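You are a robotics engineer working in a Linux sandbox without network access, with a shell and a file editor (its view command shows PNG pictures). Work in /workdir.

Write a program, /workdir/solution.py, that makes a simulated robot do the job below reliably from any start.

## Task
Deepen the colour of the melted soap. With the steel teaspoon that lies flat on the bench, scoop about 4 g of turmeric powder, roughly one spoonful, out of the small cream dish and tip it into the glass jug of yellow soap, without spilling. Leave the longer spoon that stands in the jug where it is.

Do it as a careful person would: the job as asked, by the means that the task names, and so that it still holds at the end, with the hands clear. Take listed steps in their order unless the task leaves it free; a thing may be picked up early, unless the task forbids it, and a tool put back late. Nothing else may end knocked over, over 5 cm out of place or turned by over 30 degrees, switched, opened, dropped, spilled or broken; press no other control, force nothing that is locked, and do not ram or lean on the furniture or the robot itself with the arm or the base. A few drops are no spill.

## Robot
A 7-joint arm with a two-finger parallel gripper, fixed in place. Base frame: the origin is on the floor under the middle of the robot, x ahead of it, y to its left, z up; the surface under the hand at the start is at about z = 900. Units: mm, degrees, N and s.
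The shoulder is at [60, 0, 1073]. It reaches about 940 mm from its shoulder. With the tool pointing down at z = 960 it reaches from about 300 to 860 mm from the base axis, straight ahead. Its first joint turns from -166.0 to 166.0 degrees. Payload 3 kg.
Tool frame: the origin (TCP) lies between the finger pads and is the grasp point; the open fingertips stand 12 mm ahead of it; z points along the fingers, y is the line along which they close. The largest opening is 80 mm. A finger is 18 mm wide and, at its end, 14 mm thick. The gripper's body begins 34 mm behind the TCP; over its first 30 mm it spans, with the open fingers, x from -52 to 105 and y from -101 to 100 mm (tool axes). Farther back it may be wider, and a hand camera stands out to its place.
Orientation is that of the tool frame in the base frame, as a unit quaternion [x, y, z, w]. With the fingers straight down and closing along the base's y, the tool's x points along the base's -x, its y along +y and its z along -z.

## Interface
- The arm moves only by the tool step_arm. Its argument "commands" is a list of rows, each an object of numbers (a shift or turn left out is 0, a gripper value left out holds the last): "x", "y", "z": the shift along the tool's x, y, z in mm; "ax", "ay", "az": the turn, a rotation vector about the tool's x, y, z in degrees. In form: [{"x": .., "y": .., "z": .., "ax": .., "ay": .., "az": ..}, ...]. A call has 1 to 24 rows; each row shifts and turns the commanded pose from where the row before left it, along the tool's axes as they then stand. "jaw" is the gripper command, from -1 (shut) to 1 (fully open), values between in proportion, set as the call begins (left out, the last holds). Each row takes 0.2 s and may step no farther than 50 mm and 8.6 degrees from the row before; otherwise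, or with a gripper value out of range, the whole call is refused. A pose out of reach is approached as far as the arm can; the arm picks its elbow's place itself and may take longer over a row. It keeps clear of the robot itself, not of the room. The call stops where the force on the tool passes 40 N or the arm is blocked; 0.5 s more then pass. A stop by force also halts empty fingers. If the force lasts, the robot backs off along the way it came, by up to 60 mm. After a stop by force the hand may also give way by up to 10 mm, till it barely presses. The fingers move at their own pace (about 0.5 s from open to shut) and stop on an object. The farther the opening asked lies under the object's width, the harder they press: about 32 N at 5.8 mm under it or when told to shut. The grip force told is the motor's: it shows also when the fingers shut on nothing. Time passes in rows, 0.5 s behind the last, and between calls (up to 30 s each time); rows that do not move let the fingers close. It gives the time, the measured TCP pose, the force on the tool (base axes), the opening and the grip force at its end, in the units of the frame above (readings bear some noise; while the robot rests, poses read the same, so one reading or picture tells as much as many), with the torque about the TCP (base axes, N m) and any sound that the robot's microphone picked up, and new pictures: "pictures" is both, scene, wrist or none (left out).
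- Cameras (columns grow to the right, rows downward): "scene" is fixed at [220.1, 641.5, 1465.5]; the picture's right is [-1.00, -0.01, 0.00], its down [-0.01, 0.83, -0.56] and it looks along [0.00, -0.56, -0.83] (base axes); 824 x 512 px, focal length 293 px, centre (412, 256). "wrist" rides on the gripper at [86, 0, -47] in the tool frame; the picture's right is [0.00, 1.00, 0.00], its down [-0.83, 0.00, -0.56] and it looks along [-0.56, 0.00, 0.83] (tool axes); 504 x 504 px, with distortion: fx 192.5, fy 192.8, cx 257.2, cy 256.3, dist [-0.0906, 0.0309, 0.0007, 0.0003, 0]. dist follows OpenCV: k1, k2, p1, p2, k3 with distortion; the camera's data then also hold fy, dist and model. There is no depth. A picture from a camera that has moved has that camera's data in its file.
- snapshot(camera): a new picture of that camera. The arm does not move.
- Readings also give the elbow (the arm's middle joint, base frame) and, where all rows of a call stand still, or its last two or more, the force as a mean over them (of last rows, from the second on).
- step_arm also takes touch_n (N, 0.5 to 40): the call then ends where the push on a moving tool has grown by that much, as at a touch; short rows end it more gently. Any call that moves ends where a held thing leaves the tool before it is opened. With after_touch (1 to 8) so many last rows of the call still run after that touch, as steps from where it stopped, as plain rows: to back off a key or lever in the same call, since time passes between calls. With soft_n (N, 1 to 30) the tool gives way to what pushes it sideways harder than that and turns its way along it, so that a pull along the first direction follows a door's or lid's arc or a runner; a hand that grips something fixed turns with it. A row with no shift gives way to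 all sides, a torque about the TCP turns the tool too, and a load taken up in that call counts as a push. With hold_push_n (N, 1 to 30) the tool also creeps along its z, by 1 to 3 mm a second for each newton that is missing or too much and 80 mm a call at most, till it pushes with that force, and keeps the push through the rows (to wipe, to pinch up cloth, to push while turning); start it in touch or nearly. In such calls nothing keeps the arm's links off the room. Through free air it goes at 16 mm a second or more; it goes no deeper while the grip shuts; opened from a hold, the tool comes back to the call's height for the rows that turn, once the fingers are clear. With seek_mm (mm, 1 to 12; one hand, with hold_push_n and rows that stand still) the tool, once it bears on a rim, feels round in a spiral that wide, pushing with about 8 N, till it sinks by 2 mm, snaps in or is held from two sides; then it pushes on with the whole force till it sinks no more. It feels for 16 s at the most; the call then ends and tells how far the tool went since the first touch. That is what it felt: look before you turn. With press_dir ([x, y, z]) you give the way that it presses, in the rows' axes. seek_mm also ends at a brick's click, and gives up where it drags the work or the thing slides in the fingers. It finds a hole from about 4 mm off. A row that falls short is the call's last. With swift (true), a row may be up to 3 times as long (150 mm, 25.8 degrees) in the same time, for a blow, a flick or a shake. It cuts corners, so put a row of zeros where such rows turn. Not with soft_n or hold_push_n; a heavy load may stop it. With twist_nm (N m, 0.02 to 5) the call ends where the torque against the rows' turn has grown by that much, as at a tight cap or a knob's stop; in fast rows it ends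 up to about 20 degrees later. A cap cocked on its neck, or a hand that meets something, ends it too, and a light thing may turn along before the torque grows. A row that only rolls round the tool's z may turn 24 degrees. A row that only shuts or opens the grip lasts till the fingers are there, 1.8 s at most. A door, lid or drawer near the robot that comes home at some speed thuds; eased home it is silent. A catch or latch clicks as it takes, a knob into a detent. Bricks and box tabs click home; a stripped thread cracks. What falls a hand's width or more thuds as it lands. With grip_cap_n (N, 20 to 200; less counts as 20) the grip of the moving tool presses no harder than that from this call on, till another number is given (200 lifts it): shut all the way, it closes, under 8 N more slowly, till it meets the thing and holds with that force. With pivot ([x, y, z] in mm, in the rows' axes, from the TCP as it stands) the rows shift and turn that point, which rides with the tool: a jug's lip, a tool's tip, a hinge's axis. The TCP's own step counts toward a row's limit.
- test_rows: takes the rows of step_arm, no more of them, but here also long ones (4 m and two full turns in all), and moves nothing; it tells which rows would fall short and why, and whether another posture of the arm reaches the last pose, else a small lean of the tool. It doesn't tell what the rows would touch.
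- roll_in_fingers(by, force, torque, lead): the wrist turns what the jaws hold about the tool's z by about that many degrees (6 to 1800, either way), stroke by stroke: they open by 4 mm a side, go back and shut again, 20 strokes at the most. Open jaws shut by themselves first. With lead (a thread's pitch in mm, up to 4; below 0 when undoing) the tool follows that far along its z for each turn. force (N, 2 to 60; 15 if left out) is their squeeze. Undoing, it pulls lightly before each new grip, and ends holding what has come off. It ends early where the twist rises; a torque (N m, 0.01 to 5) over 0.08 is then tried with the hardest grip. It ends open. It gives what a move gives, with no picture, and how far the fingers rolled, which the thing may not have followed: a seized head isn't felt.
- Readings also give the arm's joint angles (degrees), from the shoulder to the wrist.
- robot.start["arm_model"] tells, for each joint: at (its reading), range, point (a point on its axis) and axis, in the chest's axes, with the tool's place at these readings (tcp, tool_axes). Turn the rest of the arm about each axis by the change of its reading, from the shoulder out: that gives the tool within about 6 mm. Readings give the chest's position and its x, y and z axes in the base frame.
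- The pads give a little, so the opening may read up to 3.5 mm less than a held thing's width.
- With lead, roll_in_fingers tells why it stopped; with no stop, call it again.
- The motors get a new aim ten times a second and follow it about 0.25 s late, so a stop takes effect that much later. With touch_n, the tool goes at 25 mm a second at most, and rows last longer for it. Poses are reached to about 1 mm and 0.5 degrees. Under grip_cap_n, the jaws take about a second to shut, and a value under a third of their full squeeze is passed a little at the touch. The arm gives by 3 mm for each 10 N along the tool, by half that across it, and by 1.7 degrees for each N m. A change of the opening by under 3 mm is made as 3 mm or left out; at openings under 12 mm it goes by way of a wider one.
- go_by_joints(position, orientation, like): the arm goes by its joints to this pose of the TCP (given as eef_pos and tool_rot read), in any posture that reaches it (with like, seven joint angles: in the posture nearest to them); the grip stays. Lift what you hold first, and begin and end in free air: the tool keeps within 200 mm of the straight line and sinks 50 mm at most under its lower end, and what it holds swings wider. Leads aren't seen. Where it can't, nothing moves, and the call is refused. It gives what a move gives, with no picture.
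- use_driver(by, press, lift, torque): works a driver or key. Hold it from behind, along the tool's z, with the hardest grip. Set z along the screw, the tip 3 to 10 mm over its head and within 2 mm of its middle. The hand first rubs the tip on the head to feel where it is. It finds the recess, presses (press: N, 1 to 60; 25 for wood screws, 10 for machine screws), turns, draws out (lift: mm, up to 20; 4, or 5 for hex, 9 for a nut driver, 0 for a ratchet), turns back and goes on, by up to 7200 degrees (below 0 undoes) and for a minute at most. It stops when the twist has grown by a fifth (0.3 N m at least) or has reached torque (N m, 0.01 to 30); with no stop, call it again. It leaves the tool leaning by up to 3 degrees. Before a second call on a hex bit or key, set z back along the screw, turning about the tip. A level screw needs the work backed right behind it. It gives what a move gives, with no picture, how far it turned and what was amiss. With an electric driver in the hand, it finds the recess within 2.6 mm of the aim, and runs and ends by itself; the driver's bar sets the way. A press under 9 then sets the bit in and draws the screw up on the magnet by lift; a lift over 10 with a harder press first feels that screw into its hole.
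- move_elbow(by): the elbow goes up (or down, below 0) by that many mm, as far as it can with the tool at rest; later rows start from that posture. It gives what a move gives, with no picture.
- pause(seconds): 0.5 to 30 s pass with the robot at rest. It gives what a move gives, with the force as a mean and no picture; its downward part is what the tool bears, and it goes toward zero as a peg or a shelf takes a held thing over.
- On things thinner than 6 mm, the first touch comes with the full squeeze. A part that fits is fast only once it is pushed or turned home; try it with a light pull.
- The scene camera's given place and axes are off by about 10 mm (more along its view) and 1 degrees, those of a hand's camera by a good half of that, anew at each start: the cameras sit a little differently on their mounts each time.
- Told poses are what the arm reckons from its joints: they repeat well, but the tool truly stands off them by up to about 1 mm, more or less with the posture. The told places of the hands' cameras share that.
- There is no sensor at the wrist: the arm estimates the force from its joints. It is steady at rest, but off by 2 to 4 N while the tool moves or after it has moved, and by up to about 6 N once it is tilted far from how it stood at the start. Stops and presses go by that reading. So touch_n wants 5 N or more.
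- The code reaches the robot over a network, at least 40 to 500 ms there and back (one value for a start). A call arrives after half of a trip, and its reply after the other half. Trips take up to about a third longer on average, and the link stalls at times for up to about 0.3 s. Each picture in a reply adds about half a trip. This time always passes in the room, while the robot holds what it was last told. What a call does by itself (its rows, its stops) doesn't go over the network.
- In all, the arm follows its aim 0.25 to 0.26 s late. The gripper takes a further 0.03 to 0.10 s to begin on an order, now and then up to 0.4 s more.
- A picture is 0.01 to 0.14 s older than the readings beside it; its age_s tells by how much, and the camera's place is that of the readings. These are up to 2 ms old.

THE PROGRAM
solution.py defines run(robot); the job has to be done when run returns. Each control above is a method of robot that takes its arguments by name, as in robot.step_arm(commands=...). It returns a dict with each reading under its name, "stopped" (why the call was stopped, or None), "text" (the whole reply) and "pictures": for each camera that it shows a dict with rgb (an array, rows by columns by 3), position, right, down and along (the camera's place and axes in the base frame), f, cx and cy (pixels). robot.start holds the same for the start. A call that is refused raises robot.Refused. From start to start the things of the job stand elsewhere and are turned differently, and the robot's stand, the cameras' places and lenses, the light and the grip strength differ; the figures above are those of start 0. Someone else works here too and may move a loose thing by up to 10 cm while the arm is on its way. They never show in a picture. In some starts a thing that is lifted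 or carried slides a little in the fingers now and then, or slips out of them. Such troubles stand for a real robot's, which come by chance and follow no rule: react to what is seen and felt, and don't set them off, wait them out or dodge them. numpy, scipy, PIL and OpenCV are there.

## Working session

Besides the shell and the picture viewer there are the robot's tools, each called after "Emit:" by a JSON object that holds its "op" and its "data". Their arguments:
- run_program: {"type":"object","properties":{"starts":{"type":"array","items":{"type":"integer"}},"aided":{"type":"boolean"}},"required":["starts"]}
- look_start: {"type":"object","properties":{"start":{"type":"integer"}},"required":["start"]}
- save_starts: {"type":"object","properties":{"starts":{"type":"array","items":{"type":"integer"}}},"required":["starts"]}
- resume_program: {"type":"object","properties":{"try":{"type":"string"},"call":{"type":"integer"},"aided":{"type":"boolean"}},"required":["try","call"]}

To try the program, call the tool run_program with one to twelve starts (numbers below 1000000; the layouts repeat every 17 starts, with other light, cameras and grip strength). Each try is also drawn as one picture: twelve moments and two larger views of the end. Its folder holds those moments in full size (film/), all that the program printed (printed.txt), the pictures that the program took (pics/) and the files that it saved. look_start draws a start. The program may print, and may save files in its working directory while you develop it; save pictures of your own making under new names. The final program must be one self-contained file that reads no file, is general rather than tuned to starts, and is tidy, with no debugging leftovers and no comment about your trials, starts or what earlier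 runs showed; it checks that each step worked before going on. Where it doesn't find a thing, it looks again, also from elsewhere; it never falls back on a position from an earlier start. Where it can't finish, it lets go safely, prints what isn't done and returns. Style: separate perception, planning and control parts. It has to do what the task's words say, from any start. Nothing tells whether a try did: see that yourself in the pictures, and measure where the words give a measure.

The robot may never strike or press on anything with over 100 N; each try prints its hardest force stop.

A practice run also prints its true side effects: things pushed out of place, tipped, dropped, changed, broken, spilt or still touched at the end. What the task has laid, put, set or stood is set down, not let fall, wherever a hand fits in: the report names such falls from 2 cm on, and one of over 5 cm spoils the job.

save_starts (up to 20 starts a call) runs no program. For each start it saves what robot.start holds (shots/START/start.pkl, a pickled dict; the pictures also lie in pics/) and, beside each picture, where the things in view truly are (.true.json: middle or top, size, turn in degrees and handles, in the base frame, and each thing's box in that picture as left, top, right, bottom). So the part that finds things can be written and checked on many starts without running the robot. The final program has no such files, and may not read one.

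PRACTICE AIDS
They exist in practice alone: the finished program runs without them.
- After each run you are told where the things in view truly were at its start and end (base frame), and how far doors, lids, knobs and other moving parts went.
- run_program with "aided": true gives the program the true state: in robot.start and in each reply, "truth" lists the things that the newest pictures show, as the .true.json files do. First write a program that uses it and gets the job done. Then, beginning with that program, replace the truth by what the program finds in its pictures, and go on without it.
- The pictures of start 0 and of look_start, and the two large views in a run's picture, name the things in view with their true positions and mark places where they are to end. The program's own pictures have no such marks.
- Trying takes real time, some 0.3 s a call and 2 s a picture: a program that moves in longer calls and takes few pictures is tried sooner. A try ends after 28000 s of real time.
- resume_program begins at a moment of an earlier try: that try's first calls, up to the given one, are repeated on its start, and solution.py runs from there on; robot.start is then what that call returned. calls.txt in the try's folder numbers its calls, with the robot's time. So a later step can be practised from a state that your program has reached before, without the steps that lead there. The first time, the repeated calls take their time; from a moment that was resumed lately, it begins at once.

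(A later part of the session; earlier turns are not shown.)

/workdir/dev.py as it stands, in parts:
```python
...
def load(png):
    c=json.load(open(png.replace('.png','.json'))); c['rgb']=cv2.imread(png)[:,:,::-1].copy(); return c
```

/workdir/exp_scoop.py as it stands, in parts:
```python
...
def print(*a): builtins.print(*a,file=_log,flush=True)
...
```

```bash
cd /workdir && ls && ls parts runs && cat parts/a_head.py && cat cfg.py && cat exp_scoop.py
```

```text
base.py
cams.py
cfg.py
clear.py
dev.py
exp_scoop.py
g.py
g2.py
m1.py
mont.py
parts
pics
pp.py
runs
shots
shots.py
solution.py
start0
summ.py
tile.py
v
parts:
a_head.py

runs:
002_start0
003_start0
004_start0
004_start10
005_start11
005_start17
005_start3
005_start5
005_start7
005_start9
006_start10
007_start0
007_start10
007_start11
008_start3
009_start9
010_start1
010_start12
010_start16
010_start9
"""Scoop a spoonful of turmeric from the small dish into the jug of soap.

Units are mm and degrees, poses are 4 x 4 matrices in the robot's base frame.
"""
from dataclasses import dataclass

import cv2
import numpy as np
from scipy import ndimage
from scipy.interpolate import PchipInterpolator
from scipy.optimize import least_squares
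from scipy.spatial.transform import Rotation

BENCH_Z = 900.0
SHOULDER = np.array([60.0, 0.0, 1073.0])


class GiveUp(Exception):
    """The job cannot be carried on."""


class Dropped(Exception):
    """The teaspoon is no longer between the fingers."""


# ---------------------------------------------------------------- geometry

def pose(position=(0, 0, 0), rotation=np.eye(3)):
    matrix = np.eye(4)
    matrix[:3, :3], matrix[:3, 3] = rotation, position
    return matrix


def turn(heading=0.0, pitch=0.0, roll=0.0):
    """Rotation of a frame whose x points along heading and dips by pitch."""
    return Rotation.from_euler("ZYX", [heading, pitch, roll], degrees=True).as_matrix()


def hand_turn(heading, lean=0.0, roll=0.0):
    """Fingers down, camera towards heading, the hand leaning back from it."""
    return turn(heading, 0, roll) @ turn(0, -lean, 180)


def raised(matrix, height):
    return pose((0, 0, height)) @ matrix


def transform(matrix, points):
    return np.asarray(points) @ matrix[:3, :3].T + matrix[:3, 3]


def rotation_vector(rotation):
    return Rotation.from_matrix(rotation).as_rotvec(degrees=True)


def angle_between(a, b):
    return np.linalg.norm(rotation_vector(a[:3, :3].T @ b[:3, :3]))


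def distance(a, b):
    return np.linalg.norm(a[:3, 3] - b[:3, 3])


def wrap(angle):
    return (angle + 180.0) % 360.0 - 180.0


def direction(heading):
    return np.array([np.cos(np.radians(heading)), np.sin(np.radians(heading))])


def bearing(vector):
    return np.degrees(np.arctan2(vector[1], vector[0]))


def azimuth(point):
    """Direction in which a point lies as seen from the shoulder."""
    return bearing(np.asarray(point)[:2] - SHOULDER[:2])


def heading_of(matrix):
    """Heading of the x axis, read off the y axis so that it holds at any pitch."""
    side = bearing(matrix[:3, 1])
    upright = np.cross(matrix[:3, 0], np.append(direction(side), 0))[2] > 0
    return wrap(side - 90 if upright else side + 90)


def on_bench(xy, height=0.0):
    return np.array([xy[0], xy[1], BENCH_Z + height])

SURVEY=True
STROKES={'deep':[(-20,36,56),(-16,22,55),(-8,11,49),(2,8.5,40),(13,9,29),(23,13,19),(28,21,11),(28,32,3),(25,45,-4)]}
def choose(robot,key): return 'deep',STROKES['deep']
def after(A,at,D): pass
import pickle, builtins
_log=open('log.txt','w')
def print(*a): builtins.print(*a,file=_log,flush=True)
np.set_printoptions(precision=2,suppress=True,linewidth=200)
inv=np.linalg.inv
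def truth(r,name):
    l=[t for t in r['truth'] if t['name']==name]
    return l[0] if l else None
def blend(a,b,s):
    return pose(a[:3,3]+(b[:3,3]-a[:3,3])*s, a[:3,:3]@Rotation.from_rotvec(s*rotation_vector(a[:3,:3].T@b[:3,:3]),degrees=True).as_matrix())
def hh(T): return bearing(T[:3,1])+90
def sweep(a,b):
    pa,pb=a[:3,3]-SHOULDER,b[:3,3]-SHOULDER
    fa,fb=azimuth(a[:3,3]),azimuth(b[:3,3])
    ra,rb=[(hh(T)-f-45)%360+45 for T,f in ((a,fa),(b,fb))]
    ta,tb=[pose(rotation=turn(-hh(T))@T[:3,:3]) for T in (a,b)]
    out=[]
    for s in np.linspace(0,1,41)[1:]:
        f=fa+(fb-fa)*s; r=np.hypot(*pa[:2])*(1-s)+np.hypot(*pb[:2])*s
        out.append(pose(SHOULDER+np.append(r*direction(f),pa[2]+(pb[2]-pa[2])*s), turn(f+ra+(rb-ra)*s)@blend(ta,tb,s)[:3,:3]))
    return out
class Arm:
    def __init__(s,robot):
        s.robot=robot; s.last=robot.start; s.n=0; s.aim=s.T
    @property
    def T(s): return pose(s.last['eef_pos'],Rotation.from_quat(s.last['tool_rot']).as_matrix())
    def follow(s,Ts,step=45,deg=8,ease=True,**kw):
        if isinstance(Ts,np.ndarray): Ts=[Ts]
        P=[s.aim]+list(Ts)
        c=np.cumsum([0]+[max(distance(a,b)/step,angle_between(a,b)/deg,1e-6) for a,b in zip(P,P[1:])])
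        n=int(np.ceil(c[-1]+(2 if ease else 0)))
        v=np.ones(n)
        if ease: v=np.minimum(1,np.minimum(np.arange(1,n+1),np.arange(n,0,-1))/3)
        t=np.cumsum(v)/v.sum()*c[-1]
        pts=[]
        for x in t:
            k=min(np.searchsorted(c,x,'right')-1,len(P)-2); pts.append(blend(P[k],P[k+1],(x-c[k])/(c[k+1]-c[k])))
        s.rows(pts,**kw)
    def rows(s,pts,**kw):
        for k in range(0,len(pts),24):
            cur=s.aim; rows=[]
            for T in pts[k:k+24]:
                D=inv(cur)@T; a=rotation_vector(D[:3,:3]); cur=T
                rows.append(dict(x=D[0,3],y=D[1,3],z=D[2,3],ax=a[0],ay=a[1],az=a[2]))
            s.last=s.robot.step_arm(commands=rows,**kw); s.aim=cur
            if s.last['stopped'] or distance(s.aim,s.T)>4 or angle_between(s.aim,s.T)>3:
                print('SHORT',s.last['text']); s.aim=s.T; break
        print('goto',pts[-1][:3,3],'err',s.T[:3,3]-pts[-1][:3,3],round(angle_between(s.T,pts[-1]),2),s.last['stopped'],s.last['joint angles'],s.last['t'],s.last['force'],s.last['opening'])
    def settle(s): s.aim[:3,3]+=.6*(s.T[:3,3]-s.aim[:3,3])
    def go(s,T,**kw): s.follow(sweep(s.aim,T),**kw); s.settle()
    def jaw(s,j,**kw): s.last=s.robot.step_arm(commands=[{}],jaw=j,**kw); print('jaw',s.last['opening'],s.last['finger_force'],s.last['t'])
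    def snap(s,tag='',cam='wrist'):
        r=s.robot.snapshot(camera=cam)
        pickle.dump((s.last,r),open(f'snap{s.n:02d}_{tag}.pkl','wb')); s.n+=1
        for n in ('teaspoon','small dish'):
            t=truth(r,n)
            if t: print('   ',tag,n,t['centre'],t['yaw'],t['tilt'])
        return r
def look(target,heading,height,lean=20,roll=0):
    R=hand_turn(heading,lean,roll); along=R@[-.563,0,.826]
    cam=np.asarray(target)+along*height/along[2]
    return pose(cam-R@[86,0,-46.5],R)
def run(robot):
    A=Arm(robot)
    T={t['name']:t for t in robot.start['truth']}
    sp=T['teaspoon']
    jug=on_bench(np.array(T['glass measuring jug']['centre'][:2])+20.5*direction(T['glass measuring jug']['yaw']))
    dish=on_bench(T['small dish']['centre'])
    if SURVEY:
        for f in (80,45,10):
            A.go(pose(SHOULDER+np.append(540*direction(f),130),hand_turn(f+180,15))); A.snap('survey')
        A.go(look(jug,azimuth(jug)+215,290,15)); A.snap('jug')
        A.go(look(dish,azimuth(dish)+270,230,25)); A.snap('dish')
        c=on_bench(sp['centre'])
        A.go(look(c,sp['yaw'],220,20)); sp=truth(A.snap('spoon'),'teaspoon'); c=on_bench(sp['centre'])
        for roll in (-28,28):
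            A.go(look(c,sp['yaw'],150,20,roll)); A.snap('spoonside')
    LEAN,X=12,-22; a=np.radians(LEAN)
    G=pose([X-7*np.sin(a),0,12*np.cos(a)+9*np.sin(a)+1.3],hand_turn(0,LEAN))
    first=not SURVEY
    for i in range(6):
        S0=pose(on_bench(sp['centre']),turn(sp['yaw']))
        if first: A.go(raised(S0@G,150),jaw=-0.4); first=False
        A.follow(raised(S0@G,30),jaw=-.4); A.settle()
        s2=truth(A.snap('hover'),'teaspoon') or truth(A.snap('x','scene'),'teaspoon')
        if s2['centre']!=sp['centre']: sp=s2; continue
        A.follow(S0@G,step=6); A.jaw(-1)
        A.follow(raised(S0@G,70),step=25)
        if A.last['opening']>4: break
        sp=truth(A.snap('lost'),'teaspoon')
    TIP=np.array([70,0,10.])
    def at(F,x,z,pitch): return F@pose([x,0,z],turn(0,pitch))@pose(-TIP)@G
    H=azimuth(dish)-80
    D=pose(dish,turn(H))
    A.go(at(D,15,80,0)); d=truth(A.snap('overdish'),'small dish'); dish=on_bench(d['centre']); D=pose(dish,turn(H))
    key=int(abs(robot.start['pictures']['scene']['position'][0]*10+robot.start['pictures']['scene']['position'][2]*10))
    name,ST=choose(robot,key)
    print('STROKE',name)
    A.follow([at(D,-10,55,ST[0][2]*.7),at(D,*ST[0])],step=15); A.settle()
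    K=np.array(ST,float); u=np.r_[0,np.cumsum(np.hypot(np.hypot(*np.diff(K[:,:2],axis=0).T),np.diff(K[:,2])*.7))]
    f=PchipInterpolator(u,K)
    A.rows([at(D,*f(x)) for x in np.linspace(0,u[-1],25)[1:]])
    A.snap('loaded')
    after(A,at,D)
    A.follow(at(D,22,75,-4),step=15); A.snap('lifted')
    sc=np.array([-328,314.]) if T['glass measuring jug']['yaw']>140 else np.array([-11,454.])
    sc=on_bench(np.array(T['glass measuring jug']['centre'][:2])+sc,18)
    J=pose(sc,turn(azimuth(sc)-100))
    A.go(at(J,15,57,-4),step=30,deg=6); A.snap('carried')
    A.follow([at(J,5,18,35),at(J,0,22,70),at(J,0,22,70)],step=10,deg=6); A.snap('tipped')
    A.follow([at(J,0,60,30),at(J,-60,110,-10)]); A.snap('scale')
```

```bash
cd /workdir && cat dev.py tile.py shots.py clear.py; ls runs/010_start1; cat shots/0/pics/*scene*.true.json | head -c 3000
```

```text
import numpy as np,cv2,pickle,json
from scipy.spatial.transform import Rotation as Rot
np.set_printoptions(precision=2,suppress=True,linewidth=200)
def proj(c,P):
    P=np.asarray(P,float); d=P-np.asarray(c['position'])
    z=d@np.asarray(c['along']); x=d@np.asarray(c['right'])/z; y=d@np.asarray(c['down'])/z
    if 'dist' in c:
        k1,k2,p1,p2,k3=c['dist']; r2=x*x+y*y; g=1+k1*r2+k2*r2*r2+k3*r2**3
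        x,y=x*g+2*p1*x*y+p2*(r2+2*x*x),y*g+p1*(r2+2*y*y)+2*p2*x*y
    return np.stack([c['f']*x+c['cx'],c.get('fy',c['f'])*y+c['cy']],-1)
def rect(c,o,u,v,ur,vr,res):
    a=np.arange(ur[0],ur[1],res); b=np.arange(vr[1],vr[0],-res)
    P=np.asarray(o)+a[None,:,None]*np.asarray(u)+b[:,None,None]*np.asarray(v)
    q=proj(c,P).astype(np.float32)
    im=cv2.remap(np.ascontiguousarray(c['rgb'][:,:,::-1]),q[...,0],q[...,1],cv2.INTER_CUBIC)
    return im
def grid(im,ur,vr,res,step=10):
    im=im.copy()
    for a in range(int(np.ceil(ur[0]/step))*step,int(ur[1]),step):
        for b in range(int(np.ceil(vr[0]/step))*step,int(vr[1]),step):
            cv2.drawMarker(im,(int((a-ur[0])/res),int((vr[1]-b)/res)),(0,0,255) if a and b else (255,0,0),cv2.MARKER_CROSS,5)
    return im
def load(png):
    c=json.load(open(png.replace('.png','.json'))); c['rgb']=cv2.imread(png)[:,:,::-1].copy(); return c
import sys,cv2,numpy as np
out,cols,scale=sys.argv[1],int(sys.argv[2]),float(sys.argv[3])
ims=[]
for f in sys.argv[4:]:
    i=cv2.imread(f); i=cv2.resize(i,None,fx=scale,fy=scale,interpolation=cv2.INTER_CUBIC if scale>1 else cv2.INTER_AREA)
    cv2.putText(i,'/'.join(f.split('/')[-3:]).replace('pics/','').replace('.png',''),(3,14),0,.45,(0,0,255),1); ims.append(i)
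h=max(i.shape[0] for i in ims); w=max(i.shape[1] for i in ims)
ims=[np.pad(i,((0,h-i.shape[0]),(0,w-i.shape[1]),(0,0))) for i in ims]
while len(ims)%cols: ims.append(np.zeros_like(ims[0]))
cv2.imwrite(out,np.vstack([np.hstack(ims[r:r+cols]) for r in range(0,len(ims),cols)]))
import sys,glob,pickle,cv2,numpy as np
out,tags=sys.argv[1],sys.argv[2].split(',')
rows=[]
for d in sys.argv[3:]:
    row=[]
    for t in tags:
        f=sorted(glob.glob(f'{d}/snap*_{t}.pkl'))
        if f:
            im=pickle.load(open(f[-1],'rb'))[1]['pictures']['wrist']['rgb'][:,:,::-1]
            im=cv2.resize(im[20:380,70:430],(250,250),interpolation=cv2.INTER_AREA) if t=='scale' else im[30:280,133:383].copy()
        else: im=np.zeros((250,250,3),np.uint8)
        cv2.putText(im,d.split('/')[-1]+' '+t,(2,12),0,.4,(0,0,255),1); row.append(im)
    rows.append(np.hstack(row))
if len(tags)<=3 and len(rows)>3:
    if len(rows)%2: rows.append(rows[0]*0)
    rows=[np.hstack(rows[i:i+2]) for i in range(0,len(rows),2)]
cv2.imwrite(out,np.vstack(rows))
import numpy as np,sys
from scipy.interpolate import PchipInterpolator
exec(open('cfg.py').read())
inner=np.array([(0,4),(15,4.3),(22,5.5),(27.5,9),(31,13),(33.5,18),(35,24),(37.5,32),(40.5,32)])
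prof=np.concatenate([np.linspace(a,b,30) for a,b in zip(inner,inner[1:])])
xs=np.array([-70,-50,-35,-20,0,15,22,27,33,40,49,58,65,70]); zb=np.array([0,.5,3,6.5,10.5,12.5,12.5,10.5,5.5,1.5,0,1.3,4.5,9.5])
pts=[(x,0,np.interp(x,xs,zb)) for x in range(-30,71)]
for x in range(27,71):
    w=np.interp(x,[27,32,38,46,55,62,67,70],[3,9.5,13,14.5,13,10,6,2]); zr=np.interp(x,[27,70],[13,10]); b=np.interp(x,xs,zb)
    for s in (.4,.7,.9,1): pts.append((x,w*s,b+(zr-b)*s**2.3))
pts=np.array(pts)-[70,0,10]
for n,ST in STROKES.items():
    K=np.array(ST,float); u=np.r_[0,np.cumsum(np.hypot(np.hypot(*np.diff(K[:,:2],axis=0).T),np.diff(K[:,2])*.7))]
    f=PchipInterpolator(u,K); out=[]
    for x,z,p in f(np.linspace(0,u[-1],25)):
        c,s=np.cos(np.radians(p)),np.sin(np.radians(p))
        X=x+pts[:,0]*c+pts[:,2]*s; Z=z-pts[:,0]*s+pts[:,2]*c; r=np.hypot(X,pts[:,1])
        d=np.hypot(r[:,None]-prof[:,0],Z[:,None]-prof[:,1]).min(1)*np.where((r<40.5)&(Z<np.interp(r,*inner.T)),-1,1)
        out.append(f'{d.min():.1f}@{pts[d.argmin(),0]+70:.0f}')
    print(n,' '.join(out))
calls.txt
film
film.png
log.txt
pics
printed.txt
snap00_survey.pkl
snap01_survey.pkl
snap02_survey.pkl
snap03_jug.pkl
snap04_dish.pkl
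snap05_spoon.pkl
snap06_spoonside.pkl
snap07_spoonside.pkl
snap08_hover.pkl
snap09_overdish.pkl
snap10_loaded.pkl
snap11_lifted.pkl
snap12_carried.pkl
snap13_tipped.pkl
snap14_scale.pkl
solution.py
{"time_s": 0.0, "things": [{"name": "teaspoon", "centre": [92.0, 574.0, 907.0], "size": [140.0, 29.0, 14.0], "yaw": -75.0, "tilt": 0, "foot_top_z": [900.0, 914.0], "handles": [[87.0, 593.0, 907.0]], "box": [475, 377, 513, 471]}, {"name": "small dish", "centre": [373.0, 630.0, 916.0], "size": [81.0, 81.0, 32.0], "yaw": 153.0, "tilt": 0, "foot_top_z": [900.0, 932.0], "box": [289, 424, 343, 489]}, {"name": "glass measuring jug", "centre": [558.0, 390.0, 954.0], "size": [220.0, 159.0, 109.0], "yaw": 151.0, "tilt": 0, "foot_top_z": [900.0, 1009.0], "handles": [[649.0, 341.0, 966.0]], "box": [189, 256, 294, 348]}, {"name": "stirring spoon", "centre": [567.0, 425.0, 965.0], "size": [163.0, 32.0, 10.0], "yaw": -147.0, "tilt": 48, "foot_top_z": [901.0, 1029.0], "box": [175, 312, 255, 321]}, {"name": "kitchen scale tare button", "centre": [208.0, 604.0, 919.0], "handles": [[208.0, 604.0, 921.0]], "moves": "slides", "axis": [0.0, 0.0, -1.0], "now": -0.0, "shut_open": [0.0, 2.0], "box": [419, 432, 431, 445]}, {"name": "lemongrass oil bottle", "centre": [645.0, 450.0, 939.0], "size": [33.0, 33.0, 79.0], "yaw": -35.0, "tilt": 0, "foot_top_z": [900.0, 979.0], "box": [171, 320, 211, 348]}]}
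```

```bash
cd /workdir && cat > sh2.py <<'E'
import sys,glob,pickle,cv2,numpy as np
out,cols,scale=sys.argv[1],int(sys.argv[2]),float(sys.argv[3])
ims=[]
for f in sys.argv[4:]:
    r=pickle.load(open(f,'rb'))
    r=r[1] if isinstance(r,tuple) else r
    p=r['pictures'] if 'pictures' in r else {'x':r}
    i=list(p.values())[-1]['rgb'][:,:,::-1].copy()
    i=cv2.resize(i,None,fx=scale,fy=scale,interpolation=cv2.INTER_CUBIC if scale>1 else cv2.INTER_AREA)
    cv2.putText(i,'/'.join(f.split('/')[-2:]).replace('.pkl',''),(3,14),0,.45,(0,0,255),1); ims.append(i)
h=max(i.shape[0] for i in ims); w=max(i.shape[1] for i in ims)
ims=[np.pad(i,((0,h-i.shape[0]),(0,w-i.shape[1]),(0,0))) for i in ims]
while len(ims)%cols: ims.append(np.zeros_like(ims[0]))
cv2.imwrite(out,np.vstack([np.hstack(ims[r:r+cols]) for r in range(0,len(ims),cols)]))
E
python sh2.py v/a.png 4 0.9 runs/010_start{1,12,16}/snap0{0,1,2,5}_*.pkl
```

```text
(no output)
```

View /workdir/v/a.png

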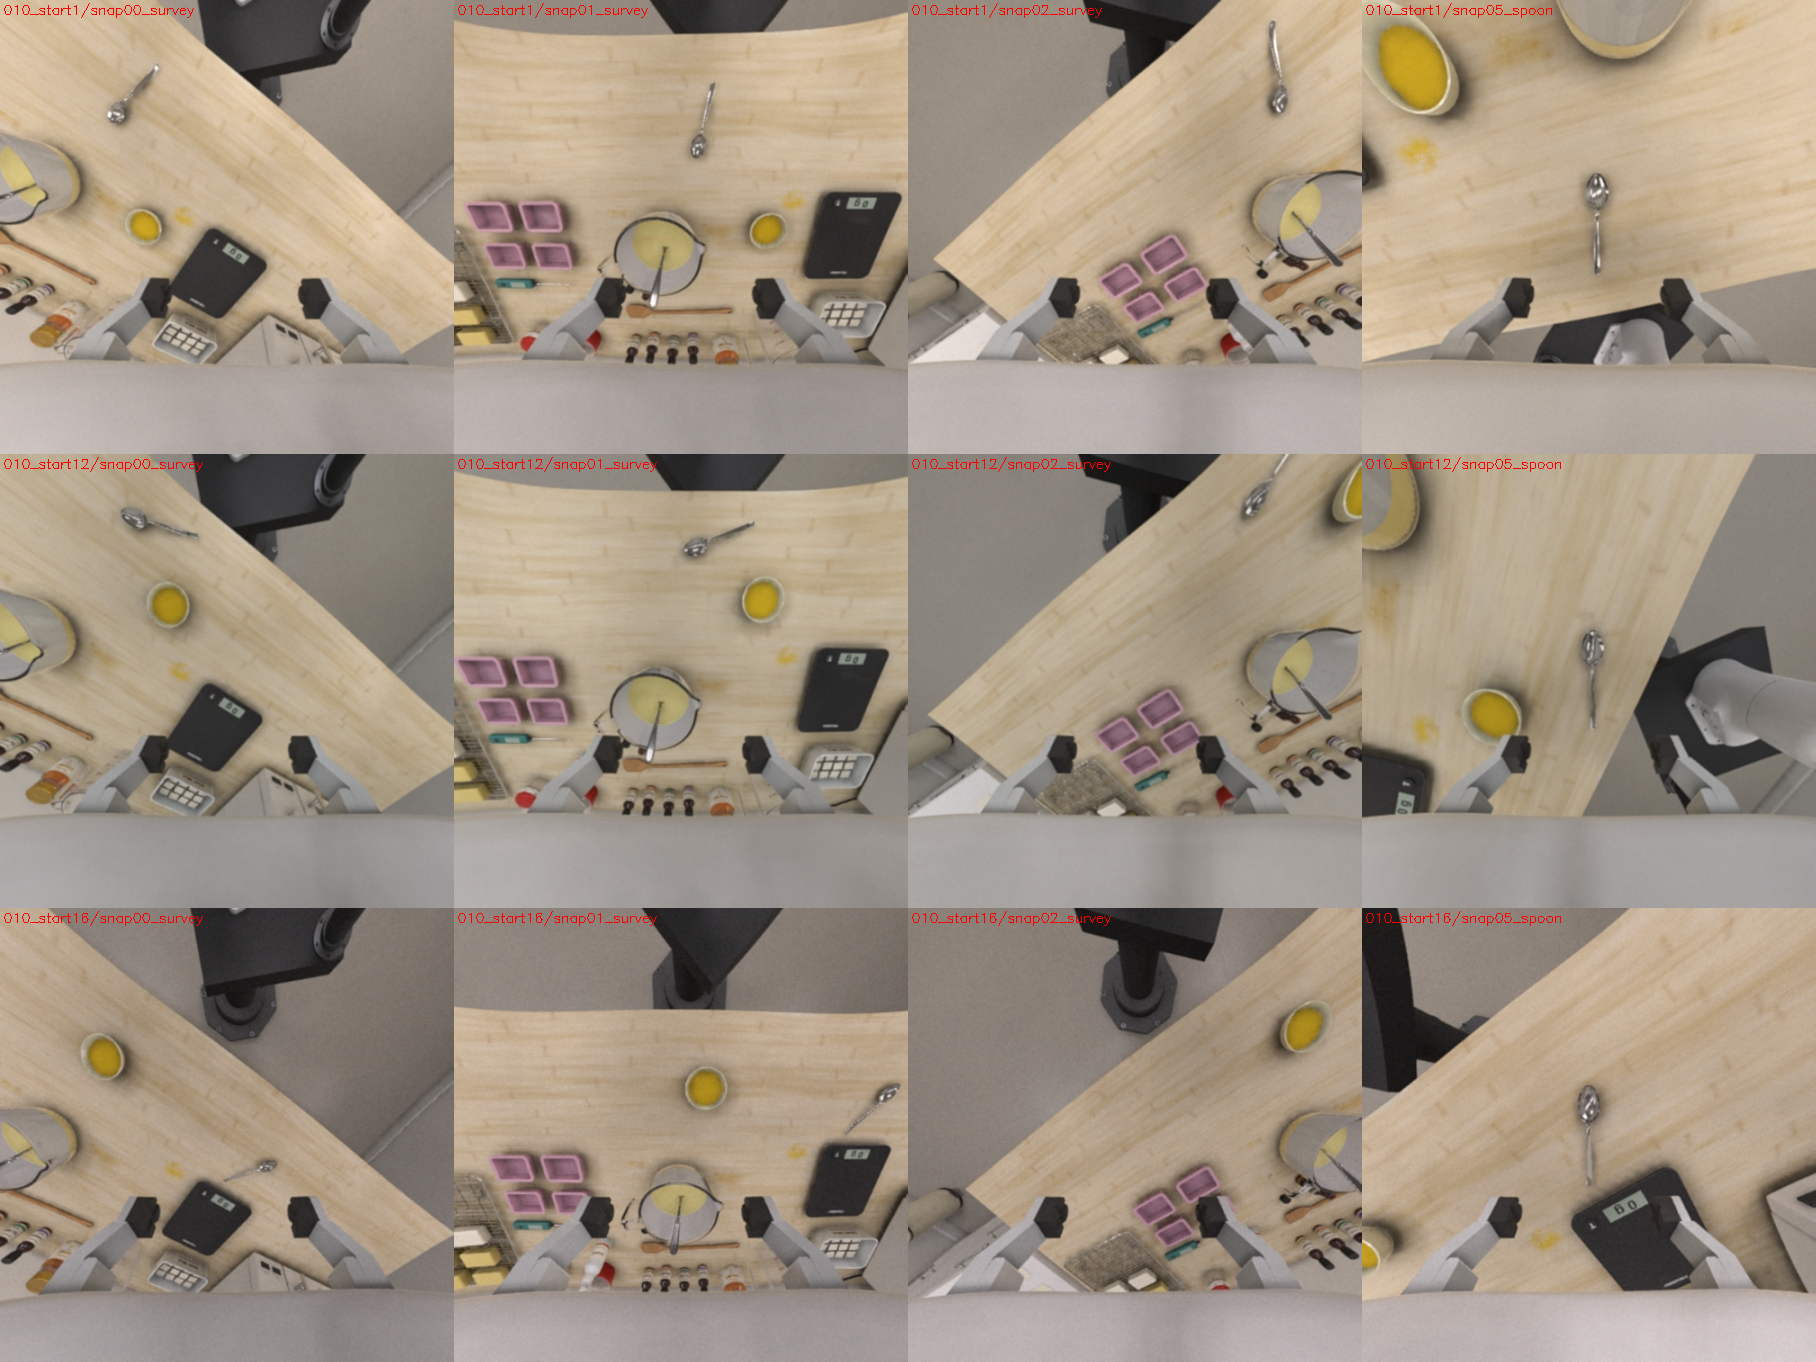

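```bash
cd /workdir && cat > lay.py <<'E'
import json,glob,pickle,numpy as np
for s in range(17):
    T={}
    for f in glob.glob(f'shots/{s}/pics/*.true.json'):
        for t in json.load(open(f))['things']: T[t['name']]=t
    st=pickle.load(open(f'shots/{s}/start.pkl','rb'))
    g=lambda n:np.array(T[n]['centre'][:2]) if n in T else np.array([np.nan]*2)
    sp,d,j=g('teaspoon'),g('small dish'),g('glass measuring jug')
    y=T['glass measuring jug']['yaw']; j=j+20.5*np.array([np.cos(np.radians(y)),np.sin(np.radians(y))])
    pol=lambda p:'r%3.0f az%4.0f'%(np.hypot(p[0]-60,p[1]),np.degrees(np.arctan2(p[1],p[0]-60)))
    sy=T['teaspoon']['yaw'] if 'teaspoon' in T else np.nan
    print(s,'spoon',pol(sp),'yaw',sy,'rel %.0f'%((sy-np.degrees(np.arctan2(sp[1],sp[0]-60)))%360),'| dish',pol(d),'| jug',pol(j),'| s-d %.0f s-j %.0f d-j %.0f'%(np.linalg.norm(sp-d),np.linalg.norm(sp-j),np.linalg.norm(d-j)),'| start',st['eef_pos'],st['tool_rot'][:2])
E
python lay.py; python sh2.py v/a.png 4 0.9 runs/010_start{1,9,12}/snap0{6,7,8}_*.pkl runs/010_start{1,9,12}/snap09_*.pkl
```

```text
0 spoon r575 az  87 yaw -75.0 rel 198 | dish r703 az  64 | jug r625 az  40 | s-d 287 s-j 481 d-j 284 | start [313.8, 359.3, 1206.2] [0.0, 1.0]
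1 spoon r379 az  49 yaw 31.0 rel 342 | dish r619 az  61 | jug r625 az  40 | s-d 259 s-j 258 d-j 231 | start [6.3, 454.0, 1235.4] [0.001, 1.0]
2 spoon r714 az  89 yaw 83.0 rel 354 | dish r724 az  68 | jug r722 az  44 | s-d 263 s-j 541 d-j 291 | start [286.5, 329.2, 1207.0] [-0.001, 1.0]
3 spoon r480 az  84 yaw -65.0 rel 211 | dish r341 az  67 | jug r623 az  49 | s-d 185 s-j 358 d-j 315 | start [-27.0, 484.5, 1158.8] [-0.001, 1.0]
4 spoon r580 az  78 yaw 100.0 rel 22 | dish r518 az  65 | jug r672 az  44 | s-d 144 s-j 374 d-j 258 | start [204.2, 521.0, 1215.5] [-0.002, 1.0]
5 spoon r521 az  83 yaw -132.0 rel 145 | dish r774 az  67 | jug r724 az  48 | s-d 309 s-j 417 d-j 243 | start [-63.9, 496.6, 1180.8] [-0.001, 1.0]
6 spoon r573 az  95 yaw 110.0 rel 15 | dish r417 az  54 | jug r672 az  44 | s-d 378 s-j 541 d-j 271 | start [284.7, 482.3, 1147.4] [0.0, 1.0]
7 spoon r519 az  98 yaw 103.0 rel 5 | dish r403 az  63 | jug r623 az  44 | s-d 295 s-j 522 d-j 275 | start [-115.1, 471.4, 1143.7] [0.0, 1.0]
8 spoon r449 az  52 yaw -150.0 rel 158 | dish r581 az  22 | jug r607 az  -5 | s-d 294 s-j 518 d-j 273 | start [328.0, 402.0, 1211.1] [0.0, 1.0]
9 spoon r576 az  90 yaw -132.0 rel 138 | dish r477 az  44 | jug r672 az  44 | s-d 428 s-j 494 d-j 195 | start [110.5, 365.4, 1164.3] [-0.002, 1.0]
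10 spoon r585 az  97 yaw -40.0 rel 223 | dish r563 az  72 | jug r623 az  49 | s-d 248 s-j 491 d-j 244 | start [33.7, 373.0, 1168.5] [-0.001, 1.0]
11 spoon r567 az  79 yaw 177.0 rel 98 | dish r393 az  73 | jug r672 az  44 | s-d 180 s-j 378 d-j 377 | start [-45.8, 479.5, 1229.7] [-0.001, 1.0]
12 spoon r316 az  57 yaw -24.0 rel 279 | dish r445 az  65 | jug r625 az  40 | s-d 139 s-j 335 d-j 289 | start [525.8, 21.1, 1167.8] [0.0, 1.0]
13 spoon r508 az  90 yaw 117.0 rel 27 | dish r728 az  54 | jug r675 az  40 | s-d 430 s-j 518 d-j 181 | start [422.5, 68.0, 1241.5] [0.0, 1.0]
14 spoon r692 az  91 yaw -78.0 rel 191 | dish r758 az  69 | jug r724 az  48 | s-d 278 s-j 511 d-j 269 | start [-69.8, 503.0, 1247.0] [-0.001, 1.0]
15 spoon r528 az  66 yaw 34.0 rel 328 | dish r452 az  44 | jug r623 az  44 | s-d 199 s-j 235 d-j 171 | start [142.0, 477.1, 1207.0] [0.0, 1.0]
16 spoon r683 az  84 yaw -167.0 rel 109 | dish r487 az  51 | jug r722 az  44 | s-d 389 s-j 481 d-j 244 | start [79.2, 527.2, 1203.8] [0.0, 1.0]
```

View /workdir/v/a.png

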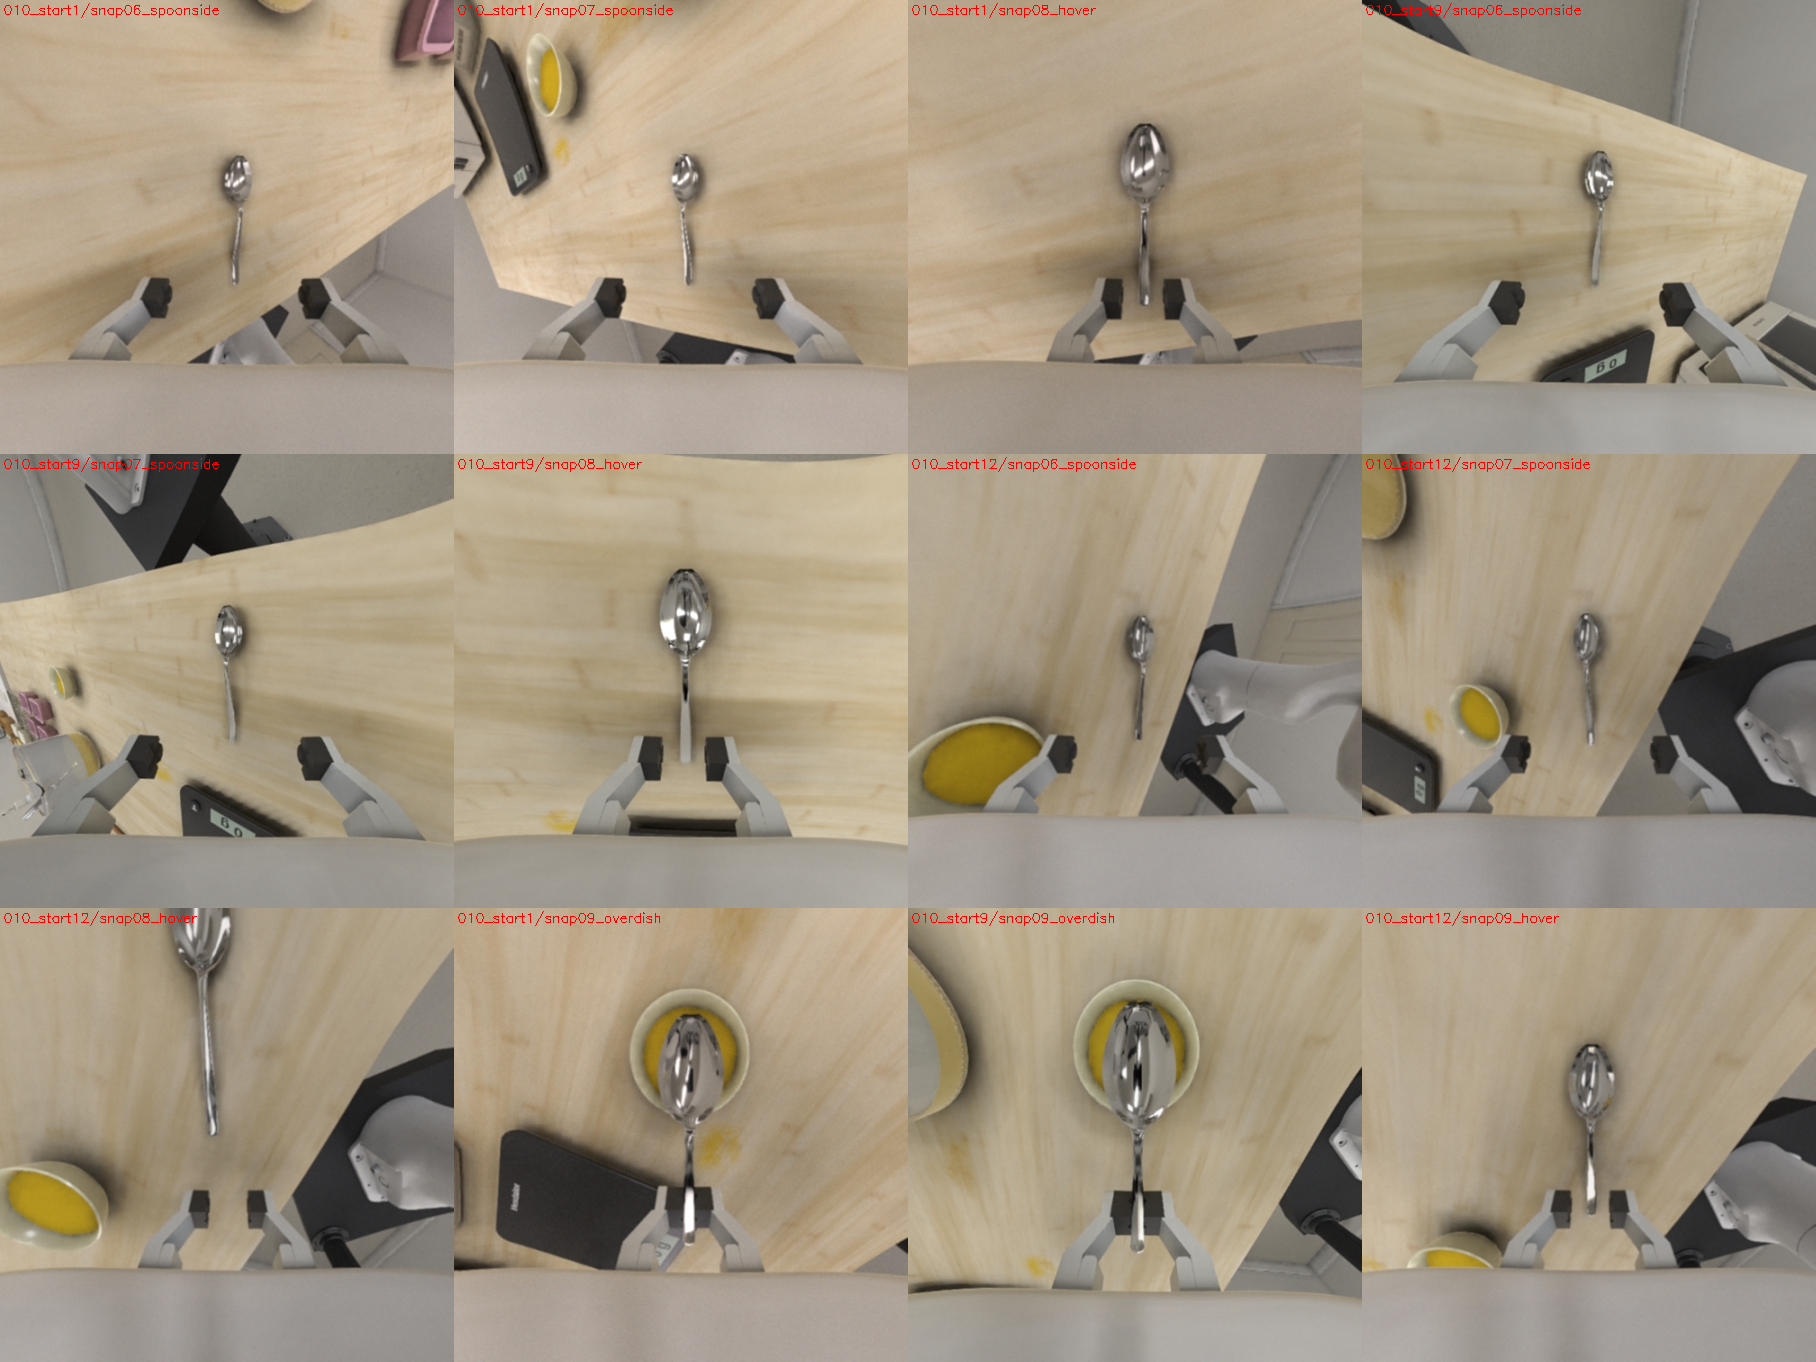

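```bash
cd /workdir && cat > t1.py <<'E'
import glob,pickle,cv2,numpy as np
rows=[]
for s in (1,9,12,16):
    row=[]
    for tag in ('snap01_survey','hover','overdish'):
        f=sorted(glob.glob(f'runs/010_start{s}/*{tag}.pkl'))[-1]
        rgb=pickle.load(open(f,'rb'))[1]['pictures']['wrist']['rgb'].astype(np.float32)
        L=np.log(cv2.GaussianBlur(rgb,(0,0),.6)+8)
        u=L[...,0]-L[...,2]; v=L[...,1]-(L[...,0]+L[...,2])/2
        m=(u>.18)&(u<.7)&(rgb[...,0]>120)
        u0,v0=np.median(u[m]),np.median(v[m])
        print(s,tag,'wood u %.3f v %.3f'%(u0,v0),np.percentile(u[m],[2,10,90,98]).round(2),np.percentile(v[m],[2,98]).round(3),'hand u %.3f v %.3f'%(np.median(u[450:]),np.median(v[450:])))
        a=np.clip((u-u0+.4)/.8*255,0,255).astype(np.uint8); b=np.clip((v-v0+.1)/.2*255,0,255).astype(np.uint8)
        sl=np.s_[40:370,90:420]
        row+= [a[sl],b[sl]]
    rows.append(np.hstack(row))
cv2.imwrite('v/a.png',np.vstack(rows))
E
python t1.py
```

```text
1 snap01_survey wood u 0.277 v 0.030 [0.2  0.24 0.34 0.5 ] [-0.141  0.145] hand u 0.062 v -0.013
1 hover wood u 0.263 v 0.029 [0.19 0.23 0.33 0.36] [0.014 0.054] hand u 0.138 v 0.002
1 overdish wood u 0.280 v 0.034 [0.22 0.24 0.35 0.42] [0.018 0.086] hand u 0.111 v -0.004
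9 snap01_survey wood u 0.241 v 0.045 [0.19 0.21 0.3  0.48] [0.023 0.156] hand u 0.038 v 0.005
9 hover wood u 0.252 v 0.048 [0.2  0.22 0.32 0.36] [0.037 0.074] hand u 0.076 v 0.012
9 overdish wood u 0.251 v 0.048 [0.2  0.22 0.31 0.5 ] [0.037 0.133] hand u 0.058 v 0.006
12 snap01_survey wood u 0.239 v 0.036 [0.19 0.21 0.3  0.45] [0.018 0.148] hand u 0.040 v -0.006
12 hover wood u 0.235 v 0.035 [0.19 0.21 0.29 0.33] [0.025 0.059] hand u 0.052 v -0.003
12 overdish wood u 0.236 v 0.036 [0.19 0.21 0.29 0.35] [0.026 0.089] hand u 0.072 v 0.002
16 snap01_survey wood u 0.258 v 0.018 [0.2  0.22 0.32 0.48] [-0.034  0.129] hand u 0.050 v -0.025
16 hover wood u 0.276 v 0.022 [0.21 0.23 0.33 0.36] [0.004 0.045] hand u 0.090 v -0.020
16 overdish wood u 0.256 v 0.019 [0.2  0.23 0.31 0.35] [0.004 0.056] hand u 0.078 v -0.018
```

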